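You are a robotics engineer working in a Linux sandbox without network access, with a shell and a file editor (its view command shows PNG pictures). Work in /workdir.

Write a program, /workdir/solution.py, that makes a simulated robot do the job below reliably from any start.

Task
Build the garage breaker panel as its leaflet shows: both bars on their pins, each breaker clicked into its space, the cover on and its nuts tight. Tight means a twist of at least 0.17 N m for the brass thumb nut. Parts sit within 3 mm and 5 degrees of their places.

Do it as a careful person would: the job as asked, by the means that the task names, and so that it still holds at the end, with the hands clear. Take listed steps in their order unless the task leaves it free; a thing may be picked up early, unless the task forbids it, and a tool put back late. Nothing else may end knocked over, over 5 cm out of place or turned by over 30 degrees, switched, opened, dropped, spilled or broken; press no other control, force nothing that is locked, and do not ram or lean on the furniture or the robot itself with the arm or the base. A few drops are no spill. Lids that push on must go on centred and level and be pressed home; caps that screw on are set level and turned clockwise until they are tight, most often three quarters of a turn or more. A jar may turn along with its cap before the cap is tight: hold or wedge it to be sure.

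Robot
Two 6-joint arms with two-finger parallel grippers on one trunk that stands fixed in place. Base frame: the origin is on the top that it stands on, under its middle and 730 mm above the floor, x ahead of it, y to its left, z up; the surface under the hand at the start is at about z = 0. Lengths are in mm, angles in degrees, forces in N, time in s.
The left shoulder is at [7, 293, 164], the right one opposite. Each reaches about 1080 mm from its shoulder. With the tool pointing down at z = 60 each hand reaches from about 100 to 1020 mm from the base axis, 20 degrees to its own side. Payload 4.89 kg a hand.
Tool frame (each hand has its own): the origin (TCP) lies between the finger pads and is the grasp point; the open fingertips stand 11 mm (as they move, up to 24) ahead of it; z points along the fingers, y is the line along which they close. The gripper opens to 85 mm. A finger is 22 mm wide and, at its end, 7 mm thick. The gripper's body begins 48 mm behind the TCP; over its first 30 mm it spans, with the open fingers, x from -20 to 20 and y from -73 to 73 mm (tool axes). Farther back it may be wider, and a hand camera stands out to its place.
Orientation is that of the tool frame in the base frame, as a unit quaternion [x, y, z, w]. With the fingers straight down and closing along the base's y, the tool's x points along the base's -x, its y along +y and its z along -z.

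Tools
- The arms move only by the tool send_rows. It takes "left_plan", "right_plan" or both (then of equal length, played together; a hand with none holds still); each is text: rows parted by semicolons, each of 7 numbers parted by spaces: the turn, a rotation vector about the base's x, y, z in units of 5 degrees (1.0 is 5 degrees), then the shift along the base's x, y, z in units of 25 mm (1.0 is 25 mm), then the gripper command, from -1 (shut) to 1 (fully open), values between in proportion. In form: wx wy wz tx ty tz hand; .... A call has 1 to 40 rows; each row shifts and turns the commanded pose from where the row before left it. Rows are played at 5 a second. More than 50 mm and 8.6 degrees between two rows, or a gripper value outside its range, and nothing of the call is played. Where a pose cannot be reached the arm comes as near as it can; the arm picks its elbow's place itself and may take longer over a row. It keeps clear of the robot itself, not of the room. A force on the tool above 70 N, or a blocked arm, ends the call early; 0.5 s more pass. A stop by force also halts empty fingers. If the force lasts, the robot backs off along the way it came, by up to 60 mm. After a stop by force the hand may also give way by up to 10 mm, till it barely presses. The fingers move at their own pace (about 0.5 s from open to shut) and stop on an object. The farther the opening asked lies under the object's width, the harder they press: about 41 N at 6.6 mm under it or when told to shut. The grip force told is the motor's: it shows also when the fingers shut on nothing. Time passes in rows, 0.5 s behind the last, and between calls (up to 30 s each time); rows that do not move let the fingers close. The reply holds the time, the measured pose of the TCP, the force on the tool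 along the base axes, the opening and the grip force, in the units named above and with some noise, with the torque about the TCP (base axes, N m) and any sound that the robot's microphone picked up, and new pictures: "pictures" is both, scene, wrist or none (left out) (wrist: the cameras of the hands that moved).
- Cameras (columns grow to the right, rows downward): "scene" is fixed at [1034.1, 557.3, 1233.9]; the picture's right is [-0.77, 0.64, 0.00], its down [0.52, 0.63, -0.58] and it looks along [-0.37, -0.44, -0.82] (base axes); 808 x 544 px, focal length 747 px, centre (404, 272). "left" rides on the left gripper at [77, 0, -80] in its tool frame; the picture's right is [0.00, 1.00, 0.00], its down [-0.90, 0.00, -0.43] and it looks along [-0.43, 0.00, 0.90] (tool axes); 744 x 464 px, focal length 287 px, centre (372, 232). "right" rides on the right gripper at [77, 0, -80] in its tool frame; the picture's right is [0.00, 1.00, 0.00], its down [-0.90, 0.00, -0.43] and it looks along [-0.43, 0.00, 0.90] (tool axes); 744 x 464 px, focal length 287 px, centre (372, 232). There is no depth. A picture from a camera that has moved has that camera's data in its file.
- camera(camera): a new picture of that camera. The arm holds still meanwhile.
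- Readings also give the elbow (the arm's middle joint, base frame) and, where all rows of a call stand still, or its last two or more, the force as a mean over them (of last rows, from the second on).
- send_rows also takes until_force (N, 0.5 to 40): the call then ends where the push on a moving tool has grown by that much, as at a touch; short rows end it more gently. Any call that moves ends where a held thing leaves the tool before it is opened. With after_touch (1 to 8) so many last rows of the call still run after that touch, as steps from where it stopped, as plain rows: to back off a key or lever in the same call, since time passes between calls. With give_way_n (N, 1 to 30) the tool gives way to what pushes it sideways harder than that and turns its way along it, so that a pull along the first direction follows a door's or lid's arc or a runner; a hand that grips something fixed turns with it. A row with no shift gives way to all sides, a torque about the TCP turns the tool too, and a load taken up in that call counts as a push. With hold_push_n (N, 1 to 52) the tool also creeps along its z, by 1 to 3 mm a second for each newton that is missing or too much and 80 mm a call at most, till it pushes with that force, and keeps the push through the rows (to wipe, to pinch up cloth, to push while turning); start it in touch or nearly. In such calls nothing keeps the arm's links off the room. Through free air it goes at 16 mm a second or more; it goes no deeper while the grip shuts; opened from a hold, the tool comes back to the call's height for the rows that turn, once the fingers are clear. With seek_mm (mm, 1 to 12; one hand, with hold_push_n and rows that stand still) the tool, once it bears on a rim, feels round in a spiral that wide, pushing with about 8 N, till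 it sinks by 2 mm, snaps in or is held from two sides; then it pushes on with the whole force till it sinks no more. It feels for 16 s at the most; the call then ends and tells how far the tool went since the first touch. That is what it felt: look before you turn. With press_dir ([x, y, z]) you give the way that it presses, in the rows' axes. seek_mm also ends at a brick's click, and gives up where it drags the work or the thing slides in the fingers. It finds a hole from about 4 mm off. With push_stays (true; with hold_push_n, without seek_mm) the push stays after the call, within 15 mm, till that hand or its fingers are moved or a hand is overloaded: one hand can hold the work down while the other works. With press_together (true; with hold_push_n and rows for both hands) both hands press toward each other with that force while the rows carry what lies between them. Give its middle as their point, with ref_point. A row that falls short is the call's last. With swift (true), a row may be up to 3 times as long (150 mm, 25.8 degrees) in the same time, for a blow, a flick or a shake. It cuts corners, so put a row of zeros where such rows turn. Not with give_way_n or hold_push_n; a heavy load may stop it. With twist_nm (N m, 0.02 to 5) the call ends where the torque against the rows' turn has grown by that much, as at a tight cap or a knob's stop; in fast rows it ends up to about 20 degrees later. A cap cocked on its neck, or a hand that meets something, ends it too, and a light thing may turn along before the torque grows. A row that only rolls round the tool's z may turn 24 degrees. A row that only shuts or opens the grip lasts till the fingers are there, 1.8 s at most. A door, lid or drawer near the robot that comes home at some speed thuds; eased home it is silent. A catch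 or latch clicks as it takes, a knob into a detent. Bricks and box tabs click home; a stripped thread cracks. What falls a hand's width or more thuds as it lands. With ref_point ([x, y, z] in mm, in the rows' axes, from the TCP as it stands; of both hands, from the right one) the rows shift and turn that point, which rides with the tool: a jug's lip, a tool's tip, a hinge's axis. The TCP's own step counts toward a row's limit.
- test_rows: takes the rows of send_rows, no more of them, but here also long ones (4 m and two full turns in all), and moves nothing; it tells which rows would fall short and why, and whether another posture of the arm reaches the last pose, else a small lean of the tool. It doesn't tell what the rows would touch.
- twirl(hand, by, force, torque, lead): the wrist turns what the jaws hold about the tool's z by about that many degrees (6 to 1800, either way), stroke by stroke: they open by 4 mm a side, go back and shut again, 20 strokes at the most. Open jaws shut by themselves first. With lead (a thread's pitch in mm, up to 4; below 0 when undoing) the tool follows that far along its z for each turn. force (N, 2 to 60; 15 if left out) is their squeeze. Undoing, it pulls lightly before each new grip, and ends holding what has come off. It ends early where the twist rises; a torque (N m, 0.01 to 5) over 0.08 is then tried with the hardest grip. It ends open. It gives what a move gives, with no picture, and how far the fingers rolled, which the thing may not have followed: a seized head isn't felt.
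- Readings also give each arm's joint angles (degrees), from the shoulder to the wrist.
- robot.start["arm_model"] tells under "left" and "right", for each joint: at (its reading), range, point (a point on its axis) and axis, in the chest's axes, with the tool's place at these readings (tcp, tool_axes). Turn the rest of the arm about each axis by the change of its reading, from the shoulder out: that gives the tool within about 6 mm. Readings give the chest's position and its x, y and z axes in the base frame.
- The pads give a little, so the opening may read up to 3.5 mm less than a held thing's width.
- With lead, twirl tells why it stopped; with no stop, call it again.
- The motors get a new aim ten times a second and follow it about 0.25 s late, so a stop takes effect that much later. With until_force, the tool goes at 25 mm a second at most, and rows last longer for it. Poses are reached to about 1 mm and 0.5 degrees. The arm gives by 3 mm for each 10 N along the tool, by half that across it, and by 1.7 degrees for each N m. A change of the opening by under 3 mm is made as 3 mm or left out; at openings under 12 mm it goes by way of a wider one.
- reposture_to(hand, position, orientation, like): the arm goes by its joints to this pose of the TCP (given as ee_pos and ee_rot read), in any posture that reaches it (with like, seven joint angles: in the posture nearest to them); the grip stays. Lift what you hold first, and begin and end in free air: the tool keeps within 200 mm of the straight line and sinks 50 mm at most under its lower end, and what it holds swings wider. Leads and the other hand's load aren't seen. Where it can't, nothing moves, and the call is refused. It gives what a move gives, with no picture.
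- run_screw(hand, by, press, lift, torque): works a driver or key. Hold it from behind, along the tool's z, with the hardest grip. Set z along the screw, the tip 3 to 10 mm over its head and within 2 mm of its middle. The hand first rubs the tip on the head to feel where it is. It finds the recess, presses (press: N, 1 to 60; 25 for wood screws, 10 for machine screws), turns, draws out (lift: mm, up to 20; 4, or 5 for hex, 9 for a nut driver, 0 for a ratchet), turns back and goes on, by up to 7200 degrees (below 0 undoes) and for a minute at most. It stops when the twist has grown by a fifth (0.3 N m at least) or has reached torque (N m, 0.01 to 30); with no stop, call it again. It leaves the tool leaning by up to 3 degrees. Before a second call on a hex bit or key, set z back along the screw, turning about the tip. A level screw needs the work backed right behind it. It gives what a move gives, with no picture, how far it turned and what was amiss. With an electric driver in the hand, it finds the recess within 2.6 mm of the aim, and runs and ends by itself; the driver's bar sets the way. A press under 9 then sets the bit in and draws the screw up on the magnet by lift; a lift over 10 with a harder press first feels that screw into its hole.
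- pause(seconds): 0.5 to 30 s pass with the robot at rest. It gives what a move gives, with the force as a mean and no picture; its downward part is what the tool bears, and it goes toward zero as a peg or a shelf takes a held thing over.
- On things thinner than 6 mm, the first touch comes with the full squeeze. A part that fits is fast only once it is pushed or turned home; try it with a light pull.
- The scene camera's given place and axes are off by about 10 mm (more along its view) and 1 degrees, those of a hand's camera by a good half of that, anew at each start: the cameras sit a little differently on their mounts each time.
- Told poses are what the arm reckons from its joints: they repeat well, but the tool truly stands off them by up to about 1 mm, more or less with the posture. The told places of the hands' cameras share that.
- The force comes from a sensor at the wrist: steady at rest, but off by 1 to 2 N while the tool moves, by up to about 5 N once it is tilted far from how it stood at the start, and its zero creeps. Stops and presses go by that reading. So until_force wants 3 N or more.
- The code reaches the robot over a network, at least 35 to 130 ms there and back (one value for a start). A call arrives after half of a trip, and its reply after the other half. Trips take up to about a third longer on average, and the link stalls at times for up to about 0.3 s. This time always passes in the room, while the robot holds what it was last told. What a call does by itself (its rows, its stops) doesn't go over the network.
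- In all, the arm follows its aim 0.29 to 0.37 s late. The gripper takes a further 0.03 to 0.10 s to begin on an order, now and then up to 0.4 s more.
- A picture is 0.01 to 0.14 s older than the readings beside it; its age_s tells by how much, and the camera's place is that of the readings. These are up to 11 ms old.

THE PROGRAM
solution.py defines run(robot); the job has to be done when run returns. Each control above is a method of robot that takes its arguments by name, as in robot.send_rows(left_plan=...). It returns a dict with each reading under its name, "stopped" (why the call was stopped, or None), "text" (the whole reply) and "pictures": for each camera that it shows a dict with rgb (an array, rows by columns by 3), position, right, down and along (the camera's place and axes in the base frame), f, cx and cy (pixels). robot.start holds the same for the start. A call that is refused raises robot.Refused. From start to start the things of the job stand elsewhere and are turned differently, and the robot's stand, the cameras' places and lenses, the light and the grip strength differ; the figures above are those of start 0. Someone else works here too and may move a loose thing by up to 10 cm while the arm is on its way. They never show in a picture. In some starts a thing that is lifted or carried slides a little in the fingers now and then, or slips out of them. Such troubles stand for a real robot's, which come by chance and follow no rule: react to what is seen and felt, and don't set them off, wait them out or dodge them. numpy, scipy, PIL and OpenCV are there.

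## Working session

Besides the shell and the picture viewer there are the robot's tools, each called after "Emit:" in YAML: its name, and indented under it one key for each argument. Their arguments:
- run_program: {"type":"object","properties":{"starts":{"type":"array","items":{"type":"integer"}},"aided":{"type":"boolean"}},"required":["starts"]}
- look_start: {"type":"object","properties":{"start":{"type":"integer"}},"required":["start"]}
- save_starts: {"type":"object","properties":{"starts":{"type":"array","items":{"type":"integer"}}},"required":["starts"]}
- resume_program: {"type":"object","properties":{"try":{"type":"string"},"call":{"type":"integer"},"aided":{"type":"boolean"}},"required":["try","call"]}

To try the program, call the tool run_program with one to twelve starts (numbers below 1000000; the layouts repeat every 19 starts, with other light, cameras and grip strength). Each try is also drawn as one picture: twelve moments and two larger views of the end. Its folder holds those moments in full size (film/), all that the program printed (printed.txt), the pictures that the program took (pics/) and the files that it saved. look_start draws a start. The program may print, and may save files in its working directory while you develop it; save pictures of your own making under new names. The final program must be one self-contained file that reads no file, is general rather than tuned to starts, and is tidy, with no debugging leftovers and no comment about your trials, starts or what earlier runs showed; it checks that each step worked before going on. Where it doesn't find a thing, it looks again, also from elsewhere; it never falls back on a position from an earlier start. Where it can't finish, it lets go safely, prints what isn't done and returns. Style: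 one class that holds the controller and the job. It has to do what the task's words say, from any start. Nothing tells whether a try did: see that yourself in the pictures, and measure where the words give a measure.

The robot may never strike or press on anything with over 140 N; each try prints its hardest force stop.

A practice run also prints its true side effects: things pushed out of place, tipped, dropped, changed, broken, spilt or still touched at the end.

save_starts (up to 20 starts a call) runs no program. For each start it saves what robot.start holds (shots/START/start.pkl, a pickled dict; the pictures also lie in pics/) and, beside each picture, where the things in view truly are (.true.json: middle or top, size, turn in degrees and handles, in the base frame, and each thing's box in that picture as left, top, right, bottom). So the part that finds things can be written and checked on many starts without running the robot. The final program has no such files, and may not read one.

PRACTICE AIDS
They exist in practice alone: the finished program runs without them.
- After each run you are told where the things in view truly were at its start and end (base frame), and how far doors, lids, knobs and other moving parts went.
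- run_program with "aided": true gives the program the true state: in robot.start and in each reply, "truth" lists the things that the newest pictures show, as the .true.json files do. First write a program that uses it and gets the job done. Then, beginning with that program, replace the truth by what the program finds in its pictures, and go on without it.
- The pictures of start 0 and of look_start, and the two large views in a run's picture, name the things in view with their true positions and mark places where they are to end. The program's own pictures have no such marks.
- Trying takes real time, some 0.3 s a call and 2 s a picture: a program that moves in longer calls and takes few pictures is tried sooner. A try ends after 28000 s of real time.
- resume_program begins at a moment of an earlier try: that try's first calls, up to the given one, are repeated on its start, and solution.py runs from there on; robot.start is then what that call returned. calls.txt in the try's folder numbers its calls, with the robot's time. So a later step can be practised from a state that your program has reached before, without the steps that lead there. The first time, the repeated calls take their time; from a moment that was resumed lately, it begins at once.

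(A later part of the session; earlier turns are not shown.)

```bash
cd /workdir && ls && wc -l src/* && cat src/20_view.py && cat mk.sh && ps aux | grep memlog | head
```

```text
ba0.py
ba1.py
cal0.pkl
data.py
detect_test.txt
dev0.py
devwrap.txt
dv.py
ed.py
fake.py
g0.py
lib0.py
lib1.py
memlog.sh
mk.sh
mont.py
par.sh
pics
plan_test.txt
runs
shots
solution.py
src
start0
v
  216 src/10_geom.py
  154 src/20_view.py
  164 src/30_models.py
   74 src/40_fit.py
  315 src/45_find.py
  168 src/50_grasps.py
  787 src/60_job.py
 1878 total


# ---------------------------------------------------------------- pictures

CORNERS = np.array(list(itertools.product((-1, 1), repeat=3)))


def corners(boxes):
    axes = boxes[:, 6:].reshape(-1, 3, 3)
    return boxes[:, None, :3] + (CORNERS * boxes[:, None, 3:6]) @ axes.transpose(0, 2, 1)


def take_view(picture, hand, robot_boxes, mount=np.eye(4)):
    """A hand camera's picture with its told pose and the robot's parts that may block it."""
    axes = Rotation.from_matrix(np.array([picture[k] for k in ("right", "down", "along")]).T).as_matrix()
    view = SimpleNamespace(hand=hand, rgb=np.array(picture["rgb"], np.uint8), f=picture["f"],
                           centre=np.array([picture["cx"], picture["cy"]]) - 0.5,
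                           told=pose(picture["position"], axes))
    view.smooth = cv2.GaussianBlur(view.rgb.astype(np.float32), (0, 0), 0.6)
    view.robot = robot_boxes[(moved(inverse(view.told), corners(robot_boxes))[..., 2] > 5).all(1)]
    mount_view(view, mount)
    return view


def mount_view(view, mount):
    """Corrects the camera's pose, masks the robot, and takes the wood's tone as the colour standard."""
    view.camera, view.maps = view.told @ mount, {}
    view.free = np.ones(view.rgb.shape[:2], np.uint8)
    for outline in project(view, corners(view.robot)):
        cv2.fillConvexPoly(view.free, cv2.convexHull(outline.astype(np.int32)), 0)
    every = tones(view.smooth[::4, ::4][view.free[::4, ::4] > 0])
    every = every[every[:, 2] > 3.9]
    view.wood = np.array([0.24, -0.38, 4.8])
    for reach in (0.3, 0.2, 0.12, 0.1):
        near = np.linalg.norm(every[:, :2] - view.wood[:2], axis=1) < reach
        if near.sum() > 200:
            view.wood = np.median(every[near], axis=0)


def project(view, points):
    local = (points - view.camera[:3, 3]) @ view.camera[:3, :3]
    return local[..., :2] * view.f / np.maximum(local[..., 2:], 1.0) + view.centre


def camera_rays(view, pixels):
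    return unit(np.c_[(pixels - view.centre) / view.f, np.ones(len(pixels))])


def within(view, pixels, border=3):
    return ((pixels > border) & (pixels < np.array(view.free.shape[::-1]) - 1 - border)).all(-1)


def sample(image, pixels):
    """The image at a table of pixels, interpolated."""
    return cv2.remap(image, pixels.astype(np.float32), None, cv2.INTER_LINEAR)


def tones(rgb):
    """Red and blue against green, and the brightness, as logarithms."""
    r, g, b = np.moveaxis(np.log(rgb + 6), -1, 0)
    return np.stack([r - g, b - g, g], -1)


# Each hue is a stretch in the plane of the first two tones, reckoned from the wood's.
HUES = {"wood": (-0.02, 0.04, 0.08, -0.12), "grey": (-0.22, 0.36, -0.14, 0.22),
        "brass": (0.03, -0.36, 0.2, -0.85), "yellow": (-0.15, -0.5, 0.0, -1.4),
        "copper": (0.3, -0.18, 0.85, -0.65), "red": (0.65, 0.2, 1.1, 0.05),
        "green": (-0.6, -0.08, -1.0, -0.22), "blue": (-0.5, 0.65, -0.95, 0.85)}


def hue_tables():
    grid = np.moveaxis(np.mgrid[-100:100, -100:100] / 50, 0, -1)
    weights = {}
    for name, ends in HUES.items():
        start, way = np.array(ends[:2]), np.subtract(ends[2:], ends[:2])
        nearest = start + np.clip((grid - start) @ way / (way @ way), 0, 1)[..., None] * way
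        weights[name] = np.exp(-np.linalg.norm(grid - nearest, axis=-1) / 0.04)
    tables = {name: weight / sum(weights.values()) for name, weight in weights.items()}
    tables.update(dark=tables["grey"], white=tables["grey"], silver=tables["grey"], thing=1 - tables["wood"],
                  brass=tables["brass"] + 0.7 * tables["yellow"], yellow=tables["yellow"] + 0.7 * tables["brass"],
                  glossy=0.45 + 0.55 * (tables["brass"] + 0.7 * tables["yellow"]), any=np.ones(grid.shape[:2]))
    return {name: table.astype(np.float32) for name, table in tables.items()}


HUE_TABLES = hue_tables()
BRIGHTNESS = {"dark": (-9, -0.45), "white": (-0.3, 9), "silver": (-0.65, 9)}


def likeness(view, rgb, paint):
    """How well colours seen in a view suit a paint, from 0 to 1."""
    tone = tones(rgb) - view.wood
    cell = np.clip(tone[..., :2] * 50 + 100.5, 0, 199).astype(int)
    result = HUE_TABLES[paint][cell[..., 0], cell[..., 1]]
    if paint == "dark":
        result = np.maximum(result, np.clip((-0.95 - tone[..., 2]) * 4, 0, 1) * (tone[..., 0] < 0.3))
    if paint in BRIGHTNESS:
        low, high = BRIGHTNESS[paint]
        result = result * np.clip(0.5 + np.minimum(tone[..., 2] - low, high - tone[..., 2]) * 3, 0, 1)
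    return result


def small_move(values):
    return pose(values[:3], Rotation.from_rotvec(values[3:], degrees=True).as_matrix())


def calibrate(views, landmarks=()):
    """How each camera sits on its mount.

    The rays to like features have to meet, most of them on the bench, and the edges of the landmarks
    (models with level poses) have to lie where the pictures show them.
    """
    sift = cv2.SIFT_create(1200, contrastThreshold=0.012, enable_precise_upscale=True)
    found = [sift.detectAndCompute(cv2.cvtColor(v.rgb, cv2.COLOR_RGB2GRAY), v.free) for v in views]
    rays = [camera_rays(v, cv2.KeyPoint_convert(keys)) for v, (keys, _) in zip(views, found)]
    pairs = []
    for i, j in itertools.combinations(range(len(views)), 2):
        if np.linalg.norm(views[i].told[:3, 3] - views[j].told[:3, 3]) > 60:
            matches = cv2.BFMatcher().knnMatch(found[i][1], found[j][1], k=2)
            pairs += [(i, j, *rays[i][a.queryIdx], *rays[j][a.trainIdx])
                      for a, b in matches if a.distance < 0.7 * b.distance]
    pairs = np.array(pairs)
    edges = [(k, i, match_edges(model, place, view, *shown, 3)) for k, (model, place) in enumerate(landmarks)
             for i, view in enumerate(views) if len((shown := visible_edges(model, place, view, NO_BOXES))[0])]

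    def mounts(values):
        return dict(zip(HANDS, map(small_move, values[:12].reshape(2, 6))))

    def meeting(cameras):
        first, second = cameras[pairs[:, 0].astype(int)], cameras[pairs[:, 1].astype(int)]
        a = np.einsum("nij,nj->ni", first[:, :3, :3], pairs[:, 2:5])
        b = np.einsum("nij,nj->ni", second[:, :3, :3], pairs[:, 5:8])
        between, normal = second[:, :3, 3] - first[:, :3, 3], np.cross(a, b)
        sine = np.linalg.norm(normal, axis=1) + 1e-6
        depth = (np.cross(between, b) * normal).sum(1) / sine ** 2
        return (between * normal).sum(1) / sine, first[:, 2, 3] + depth * a[:, 2], sine

    def errors(values, levels):
        mounted = mounts(values)
        cameras = np.array([view.told @ mounted[view.hand] for view in views])
        miss, height, sine = meeting(cameras)
        off = np.where(height < BOARD / 2, height, height - BOARD) * sine
        terms = [miss, off * levels, values[:12] * np.tile([0.15, 0.15, 0.15, 1.2, 1.2, 1.2], 2)]
        for k, i, (offset, score, slopes) in edges:
            place, (x, y, yaw) = landmarks[k][1], values[12:].reshape(-1, 3)[k]
            seen = views[i].camera @ inverse(cameras[i]) @ place @ shift(x, y) @ turn(Z, yaw)
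            terms.append(score * (offset - slopes @ np.r_[difference(place, seen)]))
        return np.concatenate(terms)

    values = np.zeros(12 + 3 * len(landmarks))
    miss, height, _ = meeting(np.array([view.told for view in views]))
    pairs = pairs[(abs(miss) < 25) & (height > -40) & (height < 120)]
    for scale, levels in ((4, 0), (1.5, 0), (0.7, 0), (1, 0.5), (0.6, 0.7)):
        values = least_squares(errors, values, args=(levels,), loss="cauchy", f_scale=scale, max_nfev=15).x
    return mounts(values)
#!/bin/bash
# mk.sh final | dev [RUN CALL]
cd /workdir; cat src/*.py > solution.py
if [ "$1" != final ]; then cat devwrap.txt >> solution.py; [ -n "$2" ] && sed -i "s/^RESUME = None/RESUME = ('$2', $3)/" solution.py; fi
python -c "import ast;ast.parse(open('/workdir/solution.py').read())" && wc -l solution.py
agent     8180  0.0  0.0   4320  2652 ?        S    02:03   0:00 grep memlog
```

```bash
cd /workdir && cat src/10_geom.py src/30_models.py
```

```text
"""Builds the garage breaker panel of the leaflet: bars, breakers, cover, thumb nuts."""
import functools
import itertools
from types import SimpleNamespace

import cv2
import numpy as np
from scipy import ndimage
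from scipy.optimize import least_squares
from scipy.spatial.transform import Rotation

HANDS = ("left", "right")
OTHER = {"left": "right", "right": "left"}
X, Y, Z = np.eye(3)
BOARD = 12.0


# ---------------------------------------------------------------- poses and boxes
# A pose is a 4 x 4 matrix in mm. A box is a row: centre (3), half sizes (3), axes (9).

def pose(position=(0, 0, 0), rotation=np.eye(3)):
    result = np.eye(4)
    result[:3, :3], result[:3, 3] = rotation, position
    return result


def shift(x=0.0, y=0.0, z=0.0):
    return pose((x, y, z))


def turn(axis, degrees):
    return pose(rotation=Rotation.from_rotvec(np.multiply(axis, degrees), degrees=True).as_matrix())


def unit(vectors):
    return vectors / np.maximum(np.linalg.norm(vectors, axis=-1, keepdims=True), 1e-9)


def cross(a, b):
    return a[..., [1, 2, 0]] * b[..., [2, 0, 1]] - a[..., [2, 0, 1]] * b[..., [1, 2, 0]]


def frame(position, z, y):
    """The pose with this z axis whose y axis lies nearest to y."""
    z = unit(np.asarray(z, float))
    x = unit(cross(np.asarray(y), z))
    return pose(position, np.column_stack([x, cross(z, x), z]))


def inverse(p):
    return pose(-p[:3, :3].T @ p[:3, 3], p[:3, :3].T)


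def moved(p, points):
    return np.asarray(points, float) @ p[:3, :3].T + p[:3, 3]


def turned_about(p, point, axis, degrees):
    return pose(point) @ turn(axis, degrees) @ pose(-np.asarray(point)) @ p


def difference(a, b):
    """Shift (mm) and rotation vector (degrees) that lead from pose a to pose b."""
    return b[:3, 3] - a[:3, 3], Rotation.from_matrix(b[:3, :3] @ a[:3, :3].T).as_rotvec(degrees=True)


def distance(a, b):
    return tuple(float(np.linalg.norm(part)) for part in difference(a, b))


def line(a, b, step=48.0, angle=8.3):
    """Poses along the straight way from a to b, without a."""
    way, rotation = difference(a, b)
    count = int(max(1, np.ceil(np.linalg.norm(way) / step), np.ceil(np.linalg.norm(rotation) / angle)))
    return [pose(a[:3, 3] + way * k / count, turn(rotation, k / count)[:3, :3] @ a[:3, :3])
            for k in range(1, count + 1)]


def box(x0, x1, y0, y1, z0, z1):
    low, high = np.array([x0, y0, z0], float), np.array([x1, y1, z1], float)
    return np.r_[(low + high) / 2, abs(high - low) / 2, np.eye(3).ravel()]


def beam(a, b, radius, side):
    """The box round a link from a to b."""
    axes = frame(a, b - a, side)[:3, :3]
    return np.r_[(a + b) / 2, radius, radius, np.linalg.norm(b - a) / 2, axes.ravel()]


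def placed(p, boxes):
    axes = p[:3, :3] @ boxes[:, 6:].reshape(-1, 3, 3)
    return np.c_[moved(p, boxes[:, :3]), boxes[:, 3:6], axes.reshape(-1, 9)]


def gap(first, second, limit=60.0):
    """The least gap between two sets of boxes by separating axes; below 0 where they overlap."""
    if not len(first) or not len(second):
        return limit
    offset = first[:, None, :3] - second[None, :, :3]
    local = np.einsum("ijk,jkl->ijl", offset, second[:, 6:].reshape(-1, 3, 3))
    rough = (abs(local) - second[:, 3:6]).max(2) - np.linalg.norm(first[:, 3:6], axis=1)[:, None]
    i, j = np.nonzero(rough < limit)
    if not len(i):
        return limit
    a, b = (s[:, 6:].reshape(-1, 3, 3).transpose(0, 2, 1) for s in (first[i], second[j]))
    axes = np.concatenate([a, b, unit(cross(a[:, :, None], b[:, None]).reshape(-1, 9, 3) + 1e-7)], 1)
    apart = abs(axes @ offset[i, j][..., None])
    apart -= abs(axes @ a.transpose(0, 2, 1)) @ first[i, 3:6, None]
    apart -= abs(axes @ b.transpose(0, 2, 1)) @ second[j, 3:6, None]
    return min(limit, float(apart.max(1).min()))


def inside(points, boxes, margin=0.0):
    """Which of the points lie in one of the boxes."""
    result = np.zeros(points.shape[:-1], bool)
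    for b in boxes:
        result |= (abs((points - b[:3]) @ b[6:].reshape(3, 3)) < b[3:6] + margin).all(-1)
    return result


def hidden(eye, points, boxes, slack=0.6):
    """Which of the points have one of the boxes between them and the eye."""
    if not len(boxes) or not len(points):
        return np.zeros(len(points), bool)
    axes, rays = boxes[:, 6:].reshape(-1, 3, 3).transpose(2, 0, 1), points - eye
    step = 1 / (axes @ rays.T + 1e-9)
    middle, half = (axes * (boxes[:, :3] - eye)).sum(2)[..., None] * step, abs((boxes.T[3:6, :, None] - 0.05) * step)
    enter, leave = (middle - half).max(0), (middle + half).min(0)
    return ((enter < leave) & (leave > 0) & (enter < 1 - slack / np.linalg.norm(rays, axis=1))).any(0)


# ---------------------------------------------------------------- the robot's shape

DOWN = turn(Y, 180)
CAMERA_MOUNT = frame((77, 0, -80), (-0.4297, 0, 0.903), (-0.903, 0, -0.4297))
UPPER_ARM, FOREARM, WRIST_SIDE, WRIST_LINK, WRIST_TO_TCP = 425.0, 392.0, 134.0, 100.0, 242.0
JOINT_LOW = np.array([-165, -90, 12, -60, 22, -171.0])
JOINT_HIGH = np.array([165, 105, 158, 265, 158, 171.0])
OPEN = 85.0


def fingertip(width):
    """How far the fingertips stand ahead of the TCP at this opening."""
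    return np.sqrt(57.1 ** 2 - (width / 2 - 4.9) ** 2) - 32.8


def gripper_boxes(width):
    """Pads, their brackets, knuckles, links, body and camera in the tool frame."""
    tip, half = fingertip(width), width / 2
    boxes = []
    for wide, inner, outer, back, front in ((11, 0, 7, 37.5, 0), (7.5, 7, 13, 45, 4), (14, 0, 32, 60, 39)):
        boxes += [box(-wide, wide, s * (half + inner), s * (half + outer), tip - back, tip - front)
                  for s in (-1, 1)]
    reach = max(half + 32, 62)
    camera = placed(CAMERA_MOUNT, box(-24, 24, -24, 24, -28, 1)[None])[0]
    return np.array(boxes + [box(-20, 20, -reach, reach, -100, -45), box(-38, 38, -38, 38, -150, -78),
                             box(30, 75, -12, 12, -135, -100), camera])


def arm_forward(base, side, joints):
    """The tool's pose and the boxes of the arm's links; side is 1 for the right arm, else -1."""
    pan, lift, elbow, pitch, swing, roll = np.radians(joints)
    out = np.array([np.cos(pan), side * np.sin(pan), 0])
    across = cross(Z, out)
    inward = side * across

    def along(angle):
        return np.sin(angle) * out + np.cos(angle) * Z

    middle = base + UPPER_ARM * along(lift)
    end = middle + FOREARM * along(lift + elbow)
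    link = along(lift + elbow - pitch + np.pi / 2)
    first = end + WRIST_SIDE * inward
    wrist = first + WRIST_LINK * link
    z = np.sin(swing) * cross(across, link) + np.cos(swing) * inward
    x = -np.cos(roll) * link - side * np.sin(roll) * cross(z, link)
    tool = pose(wrist + WRIST_TO_TCP * z, np.column_stack([x, cross(z, x), z]))
    links = [beam(base + 138 * inward, middle + 138 * inward, 47, across),
             beam(middle - 55 * inward, middle + 205 * inward, 60, Z),
             beam(middle, end, 45, across), beam(end - 55 * inward, first, 44, link),
             beam(first - 58 * link, wrist, 44, across), beam(wrist - 58 * z, wrist + 100 * z, 44, link)]
    return tool, np.array(links)


def arm_gap(links, boxes, limit):
    """The least gap between an arm's links and boxes. The upper arm is round, and thicker by the shoulder."""
    along = np.linspace(0, UPPER_ARM, 30)
    axis = links[0, :3] + (along[:, None] - UPPER_ARM / 2) * links[0, 8::3]
    local = np.einsum("ijk,jkl->ijl", axis[:, None] - boxes[:, :3], boxes[:, 6:].reshape(-1, 3, 3))
    apart = np.linalg.norm(np.maximum(abs(local) - boxes[:, 3:6], 0), axis=2).min(1, initial=1e3)
    return min(gap(links[1:], boxes, limit + 3) - 3, (apart - np.interp(along, (120, 190), (54, 47))).min())


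def arm_inverse(base, side, tool):
    """The joint angles for a tool pose with the elbow up, or None where it is out of reach."""
    z = tool[:3, 2]
    wrist = tool[:3, 3] - WRIST_TO_TCP * z - base
    radius = np.hypot(wrist[0], wrist[1])
    if radius < WRIST_SIDE + 25:
        return None
    heading = np.arctan2(wrist[1], wrist[0]) - side * np.arcsin(WRIST_SIDE / radius)
    out = np.array([np.cos(heading), np.sin(heading), 0])
    across = cross(Z, out)
    link = unit(cross(z, across))
    ahead, up = (wrist - WRIST_LINK * link) @ out, (wrist - WRIST_LINK * link) @ Z
    cosine = (ahead ** 2 + up ** 2 - UPPER_ARM ** 2 - FOREARM ** 2) / (2 * UPPER_ARM * FOREARM)
    if abs(cosine) > 1:
        return None
    elbow = np.arccos(cosine)
    lift = np.arctan2(ahead, up) - np.arctan2(FOREARM * np.sin(elbow), UPPER_ARM + FOREARM * cosine)
    pitch = lift + elbow + np.arctan2(link @ Z, link @ out)
    swing = np.arccos(np.clip(side * z @ across, -1, 1))
    roll = np.arctan2(-side * cross(z, link) @ tool[:3, 0], -link @ tool[:3, 0])
    joints = np.degrees([side * heading, lift, elbow, pitch, swing, roll])
    return joints if (joints > JOINT_LOW).all() and (joints < JOINT_HIGH).all() else None



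# ---------------------------------------------------------------- the parts' shapes
# An edge sample is a row: point, direction, the two faces' normals, the way out from its rounded edge.

PITCH, SEAT, BAR_SEAT, RIM, NUT_SEAT, STUD_TOP = 19.6, 10.0, 30.0, 53.0, 54.3, 70.0
PINS = [(x, y) for y in (60, -60) for x in (-45, 45)]
STUDS = [(x, y) for y in (68, -68) for x in (-133, 133)]


def rectangle(x0, x1, y0, y1):
    return np.array([(x0, y0), (x1, y0), (x1, y1), (x0, y1)], float)


def circle(radius, x=0, y=0, count=20):
    angles = np.arange(count) * 2 * np.pi / count
    return np.c_[np.cos(angles), np.sin(angles)] * radius * (1 + 3.3 / count ** 2) + (x, y)


def edge_samples(a, b, first, second, out, step):
    count = max(1, round(np.linalg.norm(b - a) / step))
    return [np.r_[a + (b - a) * (k + 0.5) / count, unit(b - a), first, second, out] for k in range(count)]


def prism(outline, low, high, step=4.0):
    rows = []
    normals = unit(np.cross(np.c_[np.roll(outline, -1, 0) - outline, 0 * outline[:, 0]], Z))
    for k, (a, b) in enumerate(zip(outline, np.roll(outline, -1, 0))):
        side, before = normals[k], normals[k - 1]
        rows += edge_samples(np.r_[a, low], np.r_[a, high], side, before, side + before, step)
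        for z, face in ((low, -Z), (high, Z)):
            rows += edge_samples(np.r_[a, z], np.r_[b, z], side, face, side + face, step)
    return rows


def mark(outline, z, face=Z, hole=False, step=4.0):
    """The border of a patch or a hole in a level face."""
    rows = []
    for a, b in zip(outline, np.roll(outline, -1, 0)):
        out = np.cross(np.r_[b - a, 0], Z) * (-1 if hole else 1)
        rows += edge_samples(np.r_[a, z], np.r_[b, z], face, -face, out, step)
    return rows


def block(*limits, step=4.0):
    return prism(rectangle(*limits[:4]), *limits[4:], step)


def lattice(*limits, counts):
    axes = [np.linspace(low, high, n) for low, high, n in zip(limits[::2], limits[1::2], counts)]
    return np.stack(np.meshgrid(*axes), -1).reshape(-1, 3)


def faces(limits, step):
    """Points on a block's faces, each with its normal."""
    rows, spans = [], np.reshape(limits, (3, 2)).astype(float)
    for axis, end in itertools.product(range(3), range(2)):
        within_face = spans + (2.5, -2.5)
        within_face[axis] = spans[axis, end]
        points = lattice(*within_face.ravel(), counts=1 + np.ceil(np.diff(within_face)[:, 0] / step).astype(int))
        rows += [np.r_[point, np.eye(3)[axis] * (2 * end - 1)] for point in points]
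    return np.array(rows)


def shape(boxes, edges, skin=(), creases=False, rounding=0.01):
    """A part's model: solid boxes, edge samples by the paint inside them, surface points by their paint."""
    boxes = np.array([box(*b) if len(b) == 6 else b for b in boxes])
    samples = np.concatenate([rows for _, rows in edges])
    samples[:, 12:] = rounding * unit(samples[:, 12:])
    return SimpleNamespace(boxes=boxes, creases=creases, edges=samples,
                           paints=np.concatenate([[paint] * len(rows) for paint, rows in edges]),
                           skin={paint: rows[~inside(rows[:, :3] + 0.5 * rows[:, 3:], boxes)] for paint, rows in skin})


def joined(pieces):
    """One model of several, each with its pose."""
    edges = []
    for model, place in pieces:
        rows = model.edges.reshape(-1, 5, 3) @ place[:3, :3].T
        rows[:, 0] += place[:3, 3]
        edges.append(rows.reshape(-1, 15))
    return SimpleNamespace(boxes=np.concatenate([placed(place, model.boxes) for model, place in pieces]),
                           edges=np.concatenate(edges), paints=np.concatenate([model.paints for model, _ in pieces]),
                           creases=False, skin={})


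def breaker_shape(colour, poles):
    half = (poles * PITCH - 0.6) / 2
    body, cap = (-half, half, -37, 37, 0, 42), (0.5 - half, half - 0.5, -22, 22, 42, 58)
    toggle = (4.7 - half, half - 4.7, -15, -7.5, 58, 66)
    cap_top = mark(rectangle(*toggle[:4]), 58, hole=True)
    return shape([body, cap, toggle], [("dark", block(*body) + block(*toggle, step=2.5)),
                                       (colour, block(*cap, step=3) + cap_top)],
                 [("dark", faces(body, 12)), (colour, faces(cap, 7))], rounding=0.35)


def bar_shape(metal):
    body = (-60, 60, -6, 6, 0, 12)
    holes = sum((mark(circle(3.2, x, count=8), z, face, hole=True)
                 for x in (-45, 45) for z, face in ((12, Z), (0, -Z))), [])
    screws = sum((mark(circle(2.8, x, count=8), 13) for x in range(-30, 31, 10)), [])
    top = [row for row in block(*body, step=3) if row[2] == 12]
    rest = [row for row in block(*body, step=3) if row[2] < 12]
    return shape([body], [(metal, top + holes), ("any", rest + screws)], [(metal, faces(body, 7))], creases=True)


def nut_shape():
    solids = [placed(turn(Z, angle), box(-11.2, 11.2, -4.6, 4.6, 4, 14)[None])[0] for angle in range(0, 180, 45)]
    edges = prism(circle(12.5), 4, 14, 3) + prism(circle(6, count=14), 0, 4, 2)
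    edges += mark(circle(3.1, count=24), 14, hole=True) + mark(circle(3.1, count=24), 0, -Z, hole=True)
    skin = [(x * 12, y * 12, z, x, y, 0) for x, y in circle(1, count=16) for z in (7, 11)]
    skin += [(x, y, z, *normal) for x, y in circle(8.5, count=5) for z, normal in ((14, Z), (4, -Z))]
    return shape(solids + [(-5, 5, -5, 5, 0, 4)], [("glossy", edges)], [("brass", np.array(skin))],
                 creases=True, rounding=0.2)


def cover_shape():
    tabs = [(-30, 30, y - 2, y + 2, 1.3, 20) for y in (-45, 45)]
    plate = [(-150, 150, 23, 85, 0, 1.3), (-150, 150, -85, -23, 0, 1.3),
             (-150, -118, -23, 23, 0, 1.3), (118, 150, -23, 23, 0, 1.3)]
    edges = block(-150, 150, -85, 85, 0, 1.3, step=8) + mark(rectangle(-118, 118, -23, 23), 1.3, hole=True, step=8)
    edges += sum((mark(circle(4, x, y, 10), 1.3, hole=True) for x, y in STUDS), [])
    return shape(plate + tabs, [("silver", edges), ("any", block(*tabs[0]) + block(*tabs[1]))],
                 [("silver", np.concatenate([faces(strip, 25) for strip in plate[:2]]))])


def panel_shape():
    walls = [(-150, 150, 83, 85, 0, 51.5), (-150, 150, -85, -83, 0, 51.5),
             (-150, -148, -85, 85, 0, 51.5), (148, 150, -85, 85, 0, 51.5), (-150, 150, -85, 85, 0, 2)]
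    pan = [(-120.6, 120.6, -43, 43, 2, 9), (-120.6, 120.6, 38.5, 43, 9, 18), (-120.6, 120.6, -43, -38.5, 9, 18)]
    posts = [(x - r, x + r, y - r, y + r, low, high)
             for x, y in STUDS for r, low, high in ((6, 2, RIM), (2.7, RIM, STUD_TOP))]
    pins = [(x - r, x + r, y - r, y + r, low, high)
            for x, y in PINS for r, low, high in ((4.5, 2, BAR_SEAT), (2.5, BAR_SEAT, 42))]
    stabs = [(x - 0.8, x + 0.8, 12, 28, 9, 21) for x in (np.arange(12) - 5.5) * PITCH]
    dark = [row for row in block(-120.6, 120.6, -43, 43, 2, 18, step=7) if abs(row[1]) > 38.5]
    dark += [row for row in block(-120.6, 120.6, -38, 38, 2, 9) if abs(row[4]) > 0.5 and row[2] > 5]
    dark += sum((prism(circle(5.5, x, y, 12), 2, BAR_SEAT, 6) for x, y in PINS), [])
    return shape(walls + pan + posts + pins + stabs,
                 [("grey", block(-150, 150, -85, 85, 0, 51.5, step=6)), ("dark", dark),
                  ("copper", mark(rectangle(-117.6, 117.6, 12, 28), 9.5, step=6))])


def stud_shape():
    length = STUD_TOP - NUT_SEAT
    return shape([(-2, 2, -2, 2, 0, length)], [("any", prism(circle(3, count=16), 0, length, 1))])


def leaflet_shape():
    """The sheet leans back over its prop; its printed face looks along -y."""
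    sheet = shape([(-212, 212, 0, 300, -4, 0)], [("white", mark(rectangle(-212, 212, 0, 300), 0, step=12))])
    return joined([(sheet, shift(z=4) @ turn(X, 60))])


def board_shape():
    slab = (-419, 419, -169, 169, 0, BOARD)
    return shape([slab], [("wood", block(*slab, step=12))], creases=True)


POLES = {"white": 2, "green": 2, "blue": 1, "red": 1, "yellow": 1}
BARS = {"silver": 60, "copper": -60}
SHAPES = {**{colour: breaker_shape(colour, poles) for colour, poles in POLES.items()},
          **{metal: bar_shape(metal) for metal in BARS}, "nut": nut_shape(), "cover": cover_shape(),
          "panel": panel_shape(), "stud": stud_shape(), "leaflet": leaflet_shape(), "board": board_shape()}
```

```bash
cd /workdir && cat src/40_fit.py src/45_find.py
```

```text
# ---------------------------------------------------------------- fitting shapes to pictures

NO_BOXES = np.zeros((0, 15))


def visible_edges(model, place, view, others):
    """The numbers of the edge samples that a view shows, and which of them are creases."""
    eye = moved(inverse(place), view.camera[:3, 3])
    sight = unit(eye - model.edges[:, :3])
    first, second = (sight * model.edges[:, 6:9]).sum(1), (sight * model.edges[:, 9:12]).sum(1)
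    crease = (first > 0.05) & (second > 0.05)
    sharp = (model.edges[:, 6:9] * model.edges[:, 9:12]).sum(1) < 0.5
    points = moved(place, model.edges[:, :3])
    shown = np.nonzero(((first * second < 0) | (crease & sharp & model.creases))
                       & within(view, project(view, points)))[0]
    blockers = np.concatenate([placed(place, model.boxes), view.robot, others])
    shown = shown[~hidden(view.camera[:3, 3], points[shown], blockers)]
    return shown, crease[shown]


def match_edges(model, place, view, shown, crease, reach):
    """For each sample: how far the picture's edge lies off, how sure that is, and the slope by the pose."""
    rows = model.edges[shown]
    points = moved(place, rows[:, :3] - rows[:, 12:15])
    pixels = project(view, points)
    along = unit(project(view, points + 0.1 * rows[:, 3:6] @ place[:3, :3].T) - pixels)
    normal = along[:, ::-1] * (1, -1)
    out = project(view, points + 0.1 * rows[:, 12:15] @ place[:3, :3].T) - pixels
    normal *= np.where((normal * out).sum(1) < 0, -1, 1)[:, None]
    steps = np.arange(-reach - 2, reach + 3)
    spots = pixels[:, None] + steps[:, None] * normal[:, None]
    colours = sum(sample(view.smooth, spots + k * along[:, None]) for k in (-1, 0, 1)) / 3
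    inside = np.zeros(colours.shape[:2])
    for paint in set(model.paints[shown]):
        chosen = model.paints[shown] == paint
        inside[chosen] = likeness(view, colours[chosen], paint)
    slope = np.linalg.norm(colours[:, 2:] - colours[:, :-2], axis=2)
    before, middle, after = slope[:, :-2], slope[:, 1:-1], slope[:, 2:]
    contrast = middle / (np.linalg.norm(colours[:, 2:-2], axis=2) + 40)
    plain = (crease | np.isin(model.paints[shown], ("any", "wood")))[:, None]
    score = contrast ** 2 / (contrast ** 2 + 0.1 ** 2) * (middle >= before) * (middle > after)
    score *= (0.1 + 0.9 * np.maximum(inside[:, :-4], inside[:, 1:-3])) * np.where(plain, 0.8, 1 - 0.6 * inside[:, 4:])
    best = (score * np.exp(-(steps[2:-2] / reach) ** 2)).argmax(1)
    before, middle, after, score = (a[np.arange(len(best)), best] for a in (before, middle, after, score))
    offset = best - reach + np.clip(0.5 * (after - before) / np.maximum(2 * middle - before - after, 1e-3), -1, 1)
    depth = (points - view.camera[:3, 3]) @ view.camera[:3, 2]
    pull = np.c_[normal * view.f, -(normal * (pixels - view.centre)).sum(1)] @ view.camera[:3, :3].T / depth[:, None]
    return offset, score, np.c_[pull, np.radians(np.cross(points - place[:3, 3], pull))]


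def fit(model, place, views, others=NO_BOXES, reaches=(8, 6, 4, 3, 2, 2), sigma=(20,) * 6, axes=np.eye(3)):
    """Draws a model onto the pictures' edges. Gives its pose and the share of edges that are borne out.

    sigma tells how freely the pose may change: mm along and degrees about the given axes.
    """
    spread = np.kron(np.eye(2), axes) / sigma
    start, stiffness, quality = place, spread @ spread.T, 0.0
    for number, reach in enumerate(reaches):
        if number % 2 == 0:
            sights = [(view, *visible_edges(model, place, view, others)) for view in views]
        matches = [match_edges(model, place, *sight, reach) for sight in sights if len(sight[1])]
        if sum(len(m[0]) for m in matches) < 25:
            return place, 0.0
        offset, score, slopes = map(np.concatenate, zip(*matches))
        gone, step = np.r_[difference(start, place)], np.zeros(6)
        for _ in range(4):
            weight = score / (1 + ((offset - slopes @ step) / (0.3 * reach)) ** 2)
            step = np.linalg.solve(slopes.T @ (slopes * weight[:, None]) + stiffness,
                                   slopes.T @ (weight * offset) - stiffness @ gone)
        place = pose(place[:3, 3] + step[:3], small_move(step)[:3, :3] @ place[:3, :3])
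        quality = float(np.mean(score * np.exp(-((offset - slopes @ step) / 1.2) ** 2)))
    return place, quality


# ---------------------------------------------------------------- finding things

BENCH_LOW, BENCH_HIGH = np.array([40.0, -620.0]), np.array([1000.0, 620.0])
WIDE = (14, 12, 8, 5, 3, 2)
LEVEL = (30, 30, 0.005, 0.002, 0.002, 5)


def paint_picture(view, paint):
    """How well each pixel suits a paint, from 0 to 255."""
    if paint not in view.maps:
        view.maps[paint] = np.uint8(255 * likeness(view, view.smooth, paint).clip(0, 1))
    return view.maps[paint]


def paint_share(views, points, *paints):
    """For each paint, the share of the views in which it shows at these points."""
    flat = points.reshape(-1, 3)
    total, count = np.zeros((len(paints), len(flat)), np.float32), np.zeros(len(flat), np.float32)
    for view, first in itertools.product(views, range(0, len(flat), 50000)):
        pixels = project(view, flat[first:first + 50000])
        seen = np.nonzero(within(view, pixels, 0))[0]
        column, row = np.round(pixels[seen]).astype(int).T
        free = view.free[row, column] > 0
        seen, column, row = first + seen[free], column[free], row[free]
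        count[seen] += 1
        for k, paint in enumerate(paints):
            total[k, seen] += paint_picture(view, paint)[row, column]
    return (total / 255 / np.maximum(count + 0.3, min(2, len(views)))).reshape(len(paints), *points.shape[:-1])


def bench_grid(cell, heights):
    axes = [np.arange(low, high, cell) for low, high in zip(BENCH_LOW, BENCH_HIGH)] + [heights]
    return np.stack(np.meshgrid(*map(np.float32, axes), indexing="ij", copy=False), -1)


def best_spots(share, cell, pattern, count, step=3):
    """Level poses at which a pattern of rectangles (length, width, offset, weight) suits a map best."""
    size, found = int(np.hypot(*share.shape)), []
    for yaw in range(0, 360 if any(p[2] for p in pattern) else 180, step):
        rotation = turn(Z, yaw)[:2, :2]
        to_grid = np.c_[rotation, np.array(share.shape) / 2 - rotation @ (size / 2, size / 2)]
        turned = cv2.warpAffine(share.T, to_grid, (size, size), flags=cv2.INTER_LINEAR | cv2.WARP_INVERSE_MAP)
        score = sum(weight * np.roll(cv2.blur(turned, (int(length / cell) | 1, int(width / cell) | 1)),
                                     -round(offset / cell), 0) for length, width, offset, weight in pattern)
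        for _ in range(count):
            _, value, _, spot = cv2.minMaxLoc(score)
            found.append((value, BENCH_LOW + cell * (to_grid @ (*spot, 1)), yaw))
            cv2.circle(score, spot, round(pattern[0][0] / 3 / cell), -9, -1)
    spots = []
    for _, middle, yaw in sorted(found, key=lambda f: -f[0]):
        if len(spots) < count and all(np.linalg.norm(middle - s[:2, 3]) > pattern[0][0] / 3 for s in spots):
            spots.append(shift(*middle) @ turn(Z, yaw))
    return spots


def paint_map(views, paint, height, cell):
    return paint_share(views, bench_grid(cell, [height])[:, :, 0], paint)[0]


def grain_match(views, height, cell):
    """How well the views agree on the wood's grain if it lies at this height."""
    grid = bench_grid(cell, [height])[:, :, 0]
    total, power, count = np.zeros((3, *grid.shape[:2]), np.float32)
    for view in views:
        pixels = project(view, grid)
        level = tones(sample(view.smooth, pixels))[..., 2]
        wood = within(view, pixels) & (sample(paint_picture(view, "wood") * view.free, pixels) > 127)
        seen = cv2.erode(wood.astype(np.uint8), np.ones((5, 5)))
        grain = np.clip(level - cv2.GaussianBlur(level, (0, 0), 1.5), -0.04, 0.04) * seen
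        total, power, count = total + grain, power + grain ** 2, count + seen
    return cv2.blur(total ** 2 - power, (7, 7)) / (cv2.blur(power * (count - 1), (7, 7)) + 1e-4)


def best(fits):
    return max(fits, key=lambda f: f[1], default=(np.eye(4), 0.0))


def best_fit(model, guesses, views, others=NO_BOXES, **options):
    return best(fit(model, guess, views, others, **options) for guess in guesses)


def find_board(views):
    raised = grain_match(views, BOARD, 2.0) - grain_match(views, 0, 2.0)
    spots = best_spots(np.clip(raised, -0.3, 0.3), 2.0, [(840, 340, 0, 1)], 1, 2)
    return best_fit(SHAPES["board"], spots, views, reaches=WIDE, sigma=LEVEL)


def find_leaflet(views, board):
    pattern = [(424, 40, 20, 1.6), (540, 40, 20, -0.9), (424, 30, -15, -1), (424, 100, 70, 0.5)]
    beside = abs(moved(inverse(board), bench_grid(5.0, [0])[:, :, 0])[..., :2]) > (480, 160)
    spots = best_spots(paint_map(views, "white", 4, 5.0) * (beside[..., 1] & ~beside[..., 0]), 5.0, pattern, 2)
    guesses = [spot @ shift(x) for spot in spots for x in (-50, -25, 0, 25, 50)]
    return best_fit(SHAPES["leaflet"], guesses, views, reaches=WIDE, sigma=LEVEL)


def find_panel(model, views):
    spots = best_spots(paint_map(views, "thing", 45, 4.0), 4.0, [(300, 170, 0, 1.6), (350, 220, 0, -1.3)], 4)
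    guesses = [shift(z=BOARD) @ spot @ turn(Z, yaw) for spot in spots for yaw in (0, 180)]
    return best_fit(model, guesses, views, reaches=WIDE, sigma=LEVEL)


def peaks(volume, grid, size, least, count):
    """The places of the highest local maxima of a volume."""
    volume = ndimage.gaussian_filter(volume, (1.3, 1.3, 0.8))
    top = (volume == ndimage.maximum_filter(volume, size)) & (volume > least)
    return grid[top][np.argsort(-volume[top])][:count]


LYING = [turn(Y, 90 + pitch) @ turn(Z, roll) for pitch, roll in ((0, 0), (-15, 0), (15, 0), (0, -12), (0, 12))]
YAWS = np.array([turn(Z, yaw) for yaw in range(0, 360, 10)])


def lowest(kind, place):
    return corners(solid(kind, place))[..., 2].min()


def breaker_guesses(colour, seed, views):
    """Poses of a lying, upright or upended breaker with its cap near the seed whose top suits the pictures."""
    volumes = paint_share(views, seed + np.moveaxis(np.mgrid[-90:91:3, -90:91:3, -90:91:3], 0, -1), colour, "dark")
    offsets = lattice(-12, 12, -12, 12, 0, 0, counts=(7, 7, 1))

    def mean(volume, points):
        cells = ((points @ YAWS[:, :3, :3].transpose(0, 2, 1))[:, None] + offsets[:, None]) / 3 + 30.5
        return volume[tuple(np.moveaxis(np.clip(cells, 0, 60).astype(int), -1, 0))].mean(-1)

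    guesses = []
    for rests, count in ((LYING, 4), ([np.eye(4)], 1), ([turn(X, 90)], 1)):
        ranked = []
        for rest in (r @ shift(z=-50) for r in rests):
            for rise in {0.0} | {level - seed[2] - lowest(colour, rest) for level in (0, BOARD)}:
                if abs(rise) > 25:
                    continue
                place, score = shift(z=rise) @ rest, 0
                for volume, paint, weight in zip(volumes, (colour, "dark"), (0.8, 0.4)):
                    skin = SHAPES[colour].skin[paint]
                    top = moved(place, skin[skin[:, 3:] @ place[2, :3] > 0.7, :3])
                    low, high = top.min(0) - 7, top.max(0) + 7
                    rim = lattice(low[0], high[0], low[1], high[1], *[top[:, 2].mean()] * 2, counts=(5, 5, 1))
                    rim = rim[((rim <= low) | (rim >= high))[:, :2].any(1)]
                    score = score + mean(volume, top) - weight * mean(volume, rim)
                ranked += [(row.max(), pose(seed + offsets[row.argmax()]) @ yaw @ place) for row, yaw in zip(score, YAWS)]
        chosen = []
        for _, guess in sorted(ranked, key=lambda r: -r[0]):
            if len(chosen) < count and all(guess[:3, 2] @ g[:3, 2] < 0.95 or abs(guess[:3, 1] @ g[:3, 1]) < 0.95
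                                           for g in chosen):
                chosen.append(guess)
        guesses += chosen
    return guesses


def colour_match(kind, place, views, others):
    """The share of a part's visible surface that has the colour it should. A bar's sides mirror the bench."""
    blockers, shares = np.concatenate([solid(kind, place), others]), []
    for paint, skin in SHAPES[kind].skin.items():
        points, normals, values = moved(place, skin[:, :3]), skin[:, 3:] @ place[:3, :3].T, [0.5] * 4
        for view in views:
            eye = view.camera[:3, 3]
            facing = ((unit(eye - points) * normals).sum(1) > 0.3) & ((normals[:, 2] > 0.6) | (kind not in BARS))
            shown = points[facing & within(view, project(view, points))]
            shown = shown[~hidden(eye, shown, np.concatenate([blockers, view.robot]), 1.5)]
            if len(shown):
                values += list(likeness(view, sample(view.smooth, project(view, shown)[None])[0], paint))
        shares.append(np.mean(values))
    return min(shares, default=1.0)


def right_way_round(colour, place, views, others, lead=0.0):
    """Of the two poses that a breaker's outline allows, the one whose toggle suits the pictures."""
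    toggle = SHAPES[colour].boxes[2]
    points = toggle[:3] + lattice(-0.5, 0.5, -0.5, 0.5, -0.2, 0.7, counts=(3, 3, 3)) * toggle[3:6]
    both = [place, place @ turn(Z, 180)]
    blockers = np.concatenate([placed(place, SHAPES[colour].boxes[:2]), others])
    for view in views:
        spots = np.array([moved(option, points) for option in both])
        pixels = project(view, spots)
        unseen = hidden(view.camera[:3, 3], spots.reshape(-1, 3), np.concatenate([blockers, view.robot]))
        seen = (within(view, pixels) & ~unseen.reshape(2, -1)).all(0)
        dark = likeness(view, sample(view.smooth, pixels), "dark")
        lead += (dark[0] - dark[1]) @ seen / len(points)
    return both[int(lead < 0)]


def showing(views, point):
    return [view for view in views if within(view, project(view, point), 0)]


def solid(kind, place):
    return placed(place, SHAPES[kind].boxes)


def rated(kind, place, views, others, **options):
    """Fits a part; its rating is the share of its edges and colours that the pictures bear out."""
    place, quality = fit(SHAPES[kind], place, views, others, **options)
    return place, quality * colour_match(kind, place, views, others)


def steadiness(kind, place, others):
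    """From 0 to 1, how well a part rests on the others rather than floats over them or sticks in them."""
    leeway = 2 if kind == "nut" else 9 if kind in BARS else 18
    sunk, lowered = (-gap(solid(kind, shift(z=z) @ place), others) for z in (0, -leeway - 3))
    return 1 / (1 + (max(0, sunk - 2.5) / (4 if kind in POLES else 2)) ** 2 + (max(0, 3 - lowered) / 1.5) ** 2)


def resting(kind, place, views, others, **options):
    place, rating = rated(kind, place, views, others, **options)
    return place, rating * steadiness(kind, place, others)


def breaker_at(colour, seed, views, others):
    rough = [rated(colour, guess, views, others, reaches=(7, 5, 4, 3)) for guess in breaker_guesses(colour, seed, views)]
    return best(resting(colour, right_way_round(colour, place, views, others), views, others, reaches=(5, 4, 3, 2))
                for place, _ in sorted(rough, key=lambda f: -f[1])[:2])


NUT_TURNS = [np.eye(4), turn(X, 180)] + [yaw @ turn(X, tilt) for tilt, step in ((34, 2), (60, 4), (90, 3), (146, 4))
                                         for yaw in YAWS[::step]]


def facing_views(place, points, views, others, least):
    """The views that show all these points of a face that looks along the pose's z: weight and tones of each."""
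    for view in views:
        eye, pixels = view.camera[:3, 3], project(view, points)
        facing = unit(eye - points.mean(0)) @ place[:3, 2]
        if facing > least and within(view, pixels).all() and not hidden(eye, points, np.r_[others, view.robot]).any():
            yield facing ** 4, tones(sample(view.smooth, pixels[None])[0])


def nut_hole(place, views, others):
    """From 0 to 1, how clearly a nut's hole shows where this pose has it; a half if it is out of sight."""
    spots, weights, values = np.c_[np.r_[[(0, 0)], circle(5.3, count=8)], np.zeros(9)], [0.05], [0.5]
    for face, least in ((place @ shift(z=14), 0.35), (place @ turn(X, 180), 0.75)):
        for weight, tone in facing_views(face, moved(face, spots), views, others, least):
            weights.append(weight)
            values.append(np.clip((np.median(tone[1:, 2]) - tone[0, 2]) / 0.5, 0, 1))
    return np.average(values, weights=weights)


def nut_at(seed, views, others):
    """The flat faces may mirror the light, so the colour has no say in the choice of the pose."""
    def fitted(guess, chosen_views, reaches, firmness):
        place, quality = fit(SHAPES["nut"], guess, chosen_views, others, reaches, (20, 20, 20, 0.2, 0.2, 20))
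        return place, quality * (0.3 + 0.9 * nut_hole(place, views, others)) * steadiness("nut", place, others) ** firmness

    def remoteness(view):
        return np.linalg.norm(view.camera[:3, 3] - seed) + 1e3 * hidden(view.camera[:3, 3], seed[None], view.robot)[0]

    def grounded(guess):
        rise = min((level - lowest("nut", guess) for level in (0, BOARD)), key=abs)
        return shift(z=rise) @ guess if abs(rise) < 8 else guess

    nearest = sorted(views, key=remoteness)[:5]
    reaches = (13, 10, 7, 5, 4, 3) if remoteness(nearest[0]) < 300 else (7, 5, 4, 3)
    rough = [fitted(grounded(pose(seed) @ rest @ shift(z=-9)), nearest, reaches, 0.3) for rest in NUT_TURNS]
    place, rating = best(fitted(guess, views, (4, 3, 3, 2, 2, 2), 1)
                         for guess, _ in rough[:2] + sorted(rough[2:], key=lambda f: -f[1])[:8])
    return place, rating * colour_match("nut", place, views, others)


def bar_marks(place, views, others):
    """Evidence for or against the holes, and the row of screws, on the face of a bar that should bear them."""
    along = np.arange(-56.0, 57)
    seen = list(facing_views(place, moved(place, np.c_[along, 0 * along, 0 * along + 12.5]), views, others, 0.5))
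    if not seen:
        return np.zeros(2)
    weights, profiles = zip(*seen)
    profile, row = np.average(profiles, 0, weights), abs(along) <= 35
    hole, beside = (profile[np.isin(abs(along), xs)].mean(0) for xs in ((44, 45, 46), (37, 38, 52, 53)))
    screws = (profile[row] - profile[row].mean(0)).T @ np.exp(2j * np.pi * along[row] / 10) / row.sum()
    return sum(weights) * np.minimum(1, (np.linalg.norm(hole - beside) / 0.2 - 1, np.linalg.norm(screws) / 0.011 - 1))


def bar_at(metal, spot, views, others):
    place, rating = resting(metal, spot @ shift(z=-6), views, others, reaches=(10, 8, 6, 4, 3, 2),
                            sigma=(20, 20, 20, 0.5, 5, 20), axes=spot[:3, :3])
    rolls = [place @ shift(z=6) @ turn(X, roll) @ shift(z=-6) for roll in (0, 90, 180, 270)]
    holes, screws = np.transpose([bar_marks(roll, views, others) for roll in rolls])
    evidence = holes + np.roll(holes, 2) + screws - np.roll(screws, 2)
    return rolls[evidence.argmax()], rating * (1 if holes.max() > 0.1 else 0.5)


def find_parts(kind, count, views, others, board):
    """Likely poses and ratings, best first, for count parts of a kind on and round the board."""
    def shares(grid, *paints):
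        near = (abs(moved(inverse(board), grid[:, :, 0])[..., :2]) < (530, 400)).all(-1)
        result = np.zeros((len(paints), *grid.shape[:-1]), np.float32)
        result[:, near] = paint_share(views, grid[near], *paints)
        likely = result[0] > 0.15
        result[0, likely] *= ~inside(grid[likely], others, 3)
        return result

    fits = []
    if kind == "cover":
        pattern = [(300, 170, 0, 2.2), (340, 210, 0, -1.6), (236, 46, 0, -0.5)]
        fits = [resting(kind, shift(z=height) @ spot, views, others, reaches=WIDE + (2, 2)) for height in (8, 25, 66, 85)
                for spot in best_spots(paint_map(views, "silver", height, 4.0), 4.0, pattern, 3)]
    elif kind in BARS:
        pattern = [(120, 12, 0, 2.2), (140, 36, 0, -1), (170, 12, 0, -1.7)]
        for height in (12, 28, 54):
            spots = best_spots(shares(bench_grid(3.0, [height]), kind)[0, :, :, 0], 3.0, pattern, 4)
            fits += [bar_at(kind, shift(z=height - 6) @ spot, showing(views, spot[:3, 3]), others) for spot in spots]
    else:
        grid = bench_grid(4.0, np.arange(6, 110, 5.0))
        share, dark = shares(grid, "brass" if kind == "nut" else kind, "dark")
        if kind != "nut":
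            share *= ndimage.maximum_filter(ndimage.uniform_filter(dark, 3), 11)
        fits = [nut_at(seed, showing(views, seed), others) if kind == "nut"
                else breaker_at(kind, seed, showing(views, seed), others)
                for seed in peaks(share, grid, (7, 7, 9), 0.25, 2 * count + 3)]
    found = []
    for place, rating in sorted(fits, key=lambda f: -f[1]):
        if all(gap(solid(kind, place), solid(kind, p)) > -5 for p, _ in found):
            found.append((place, rating))
    return found
```

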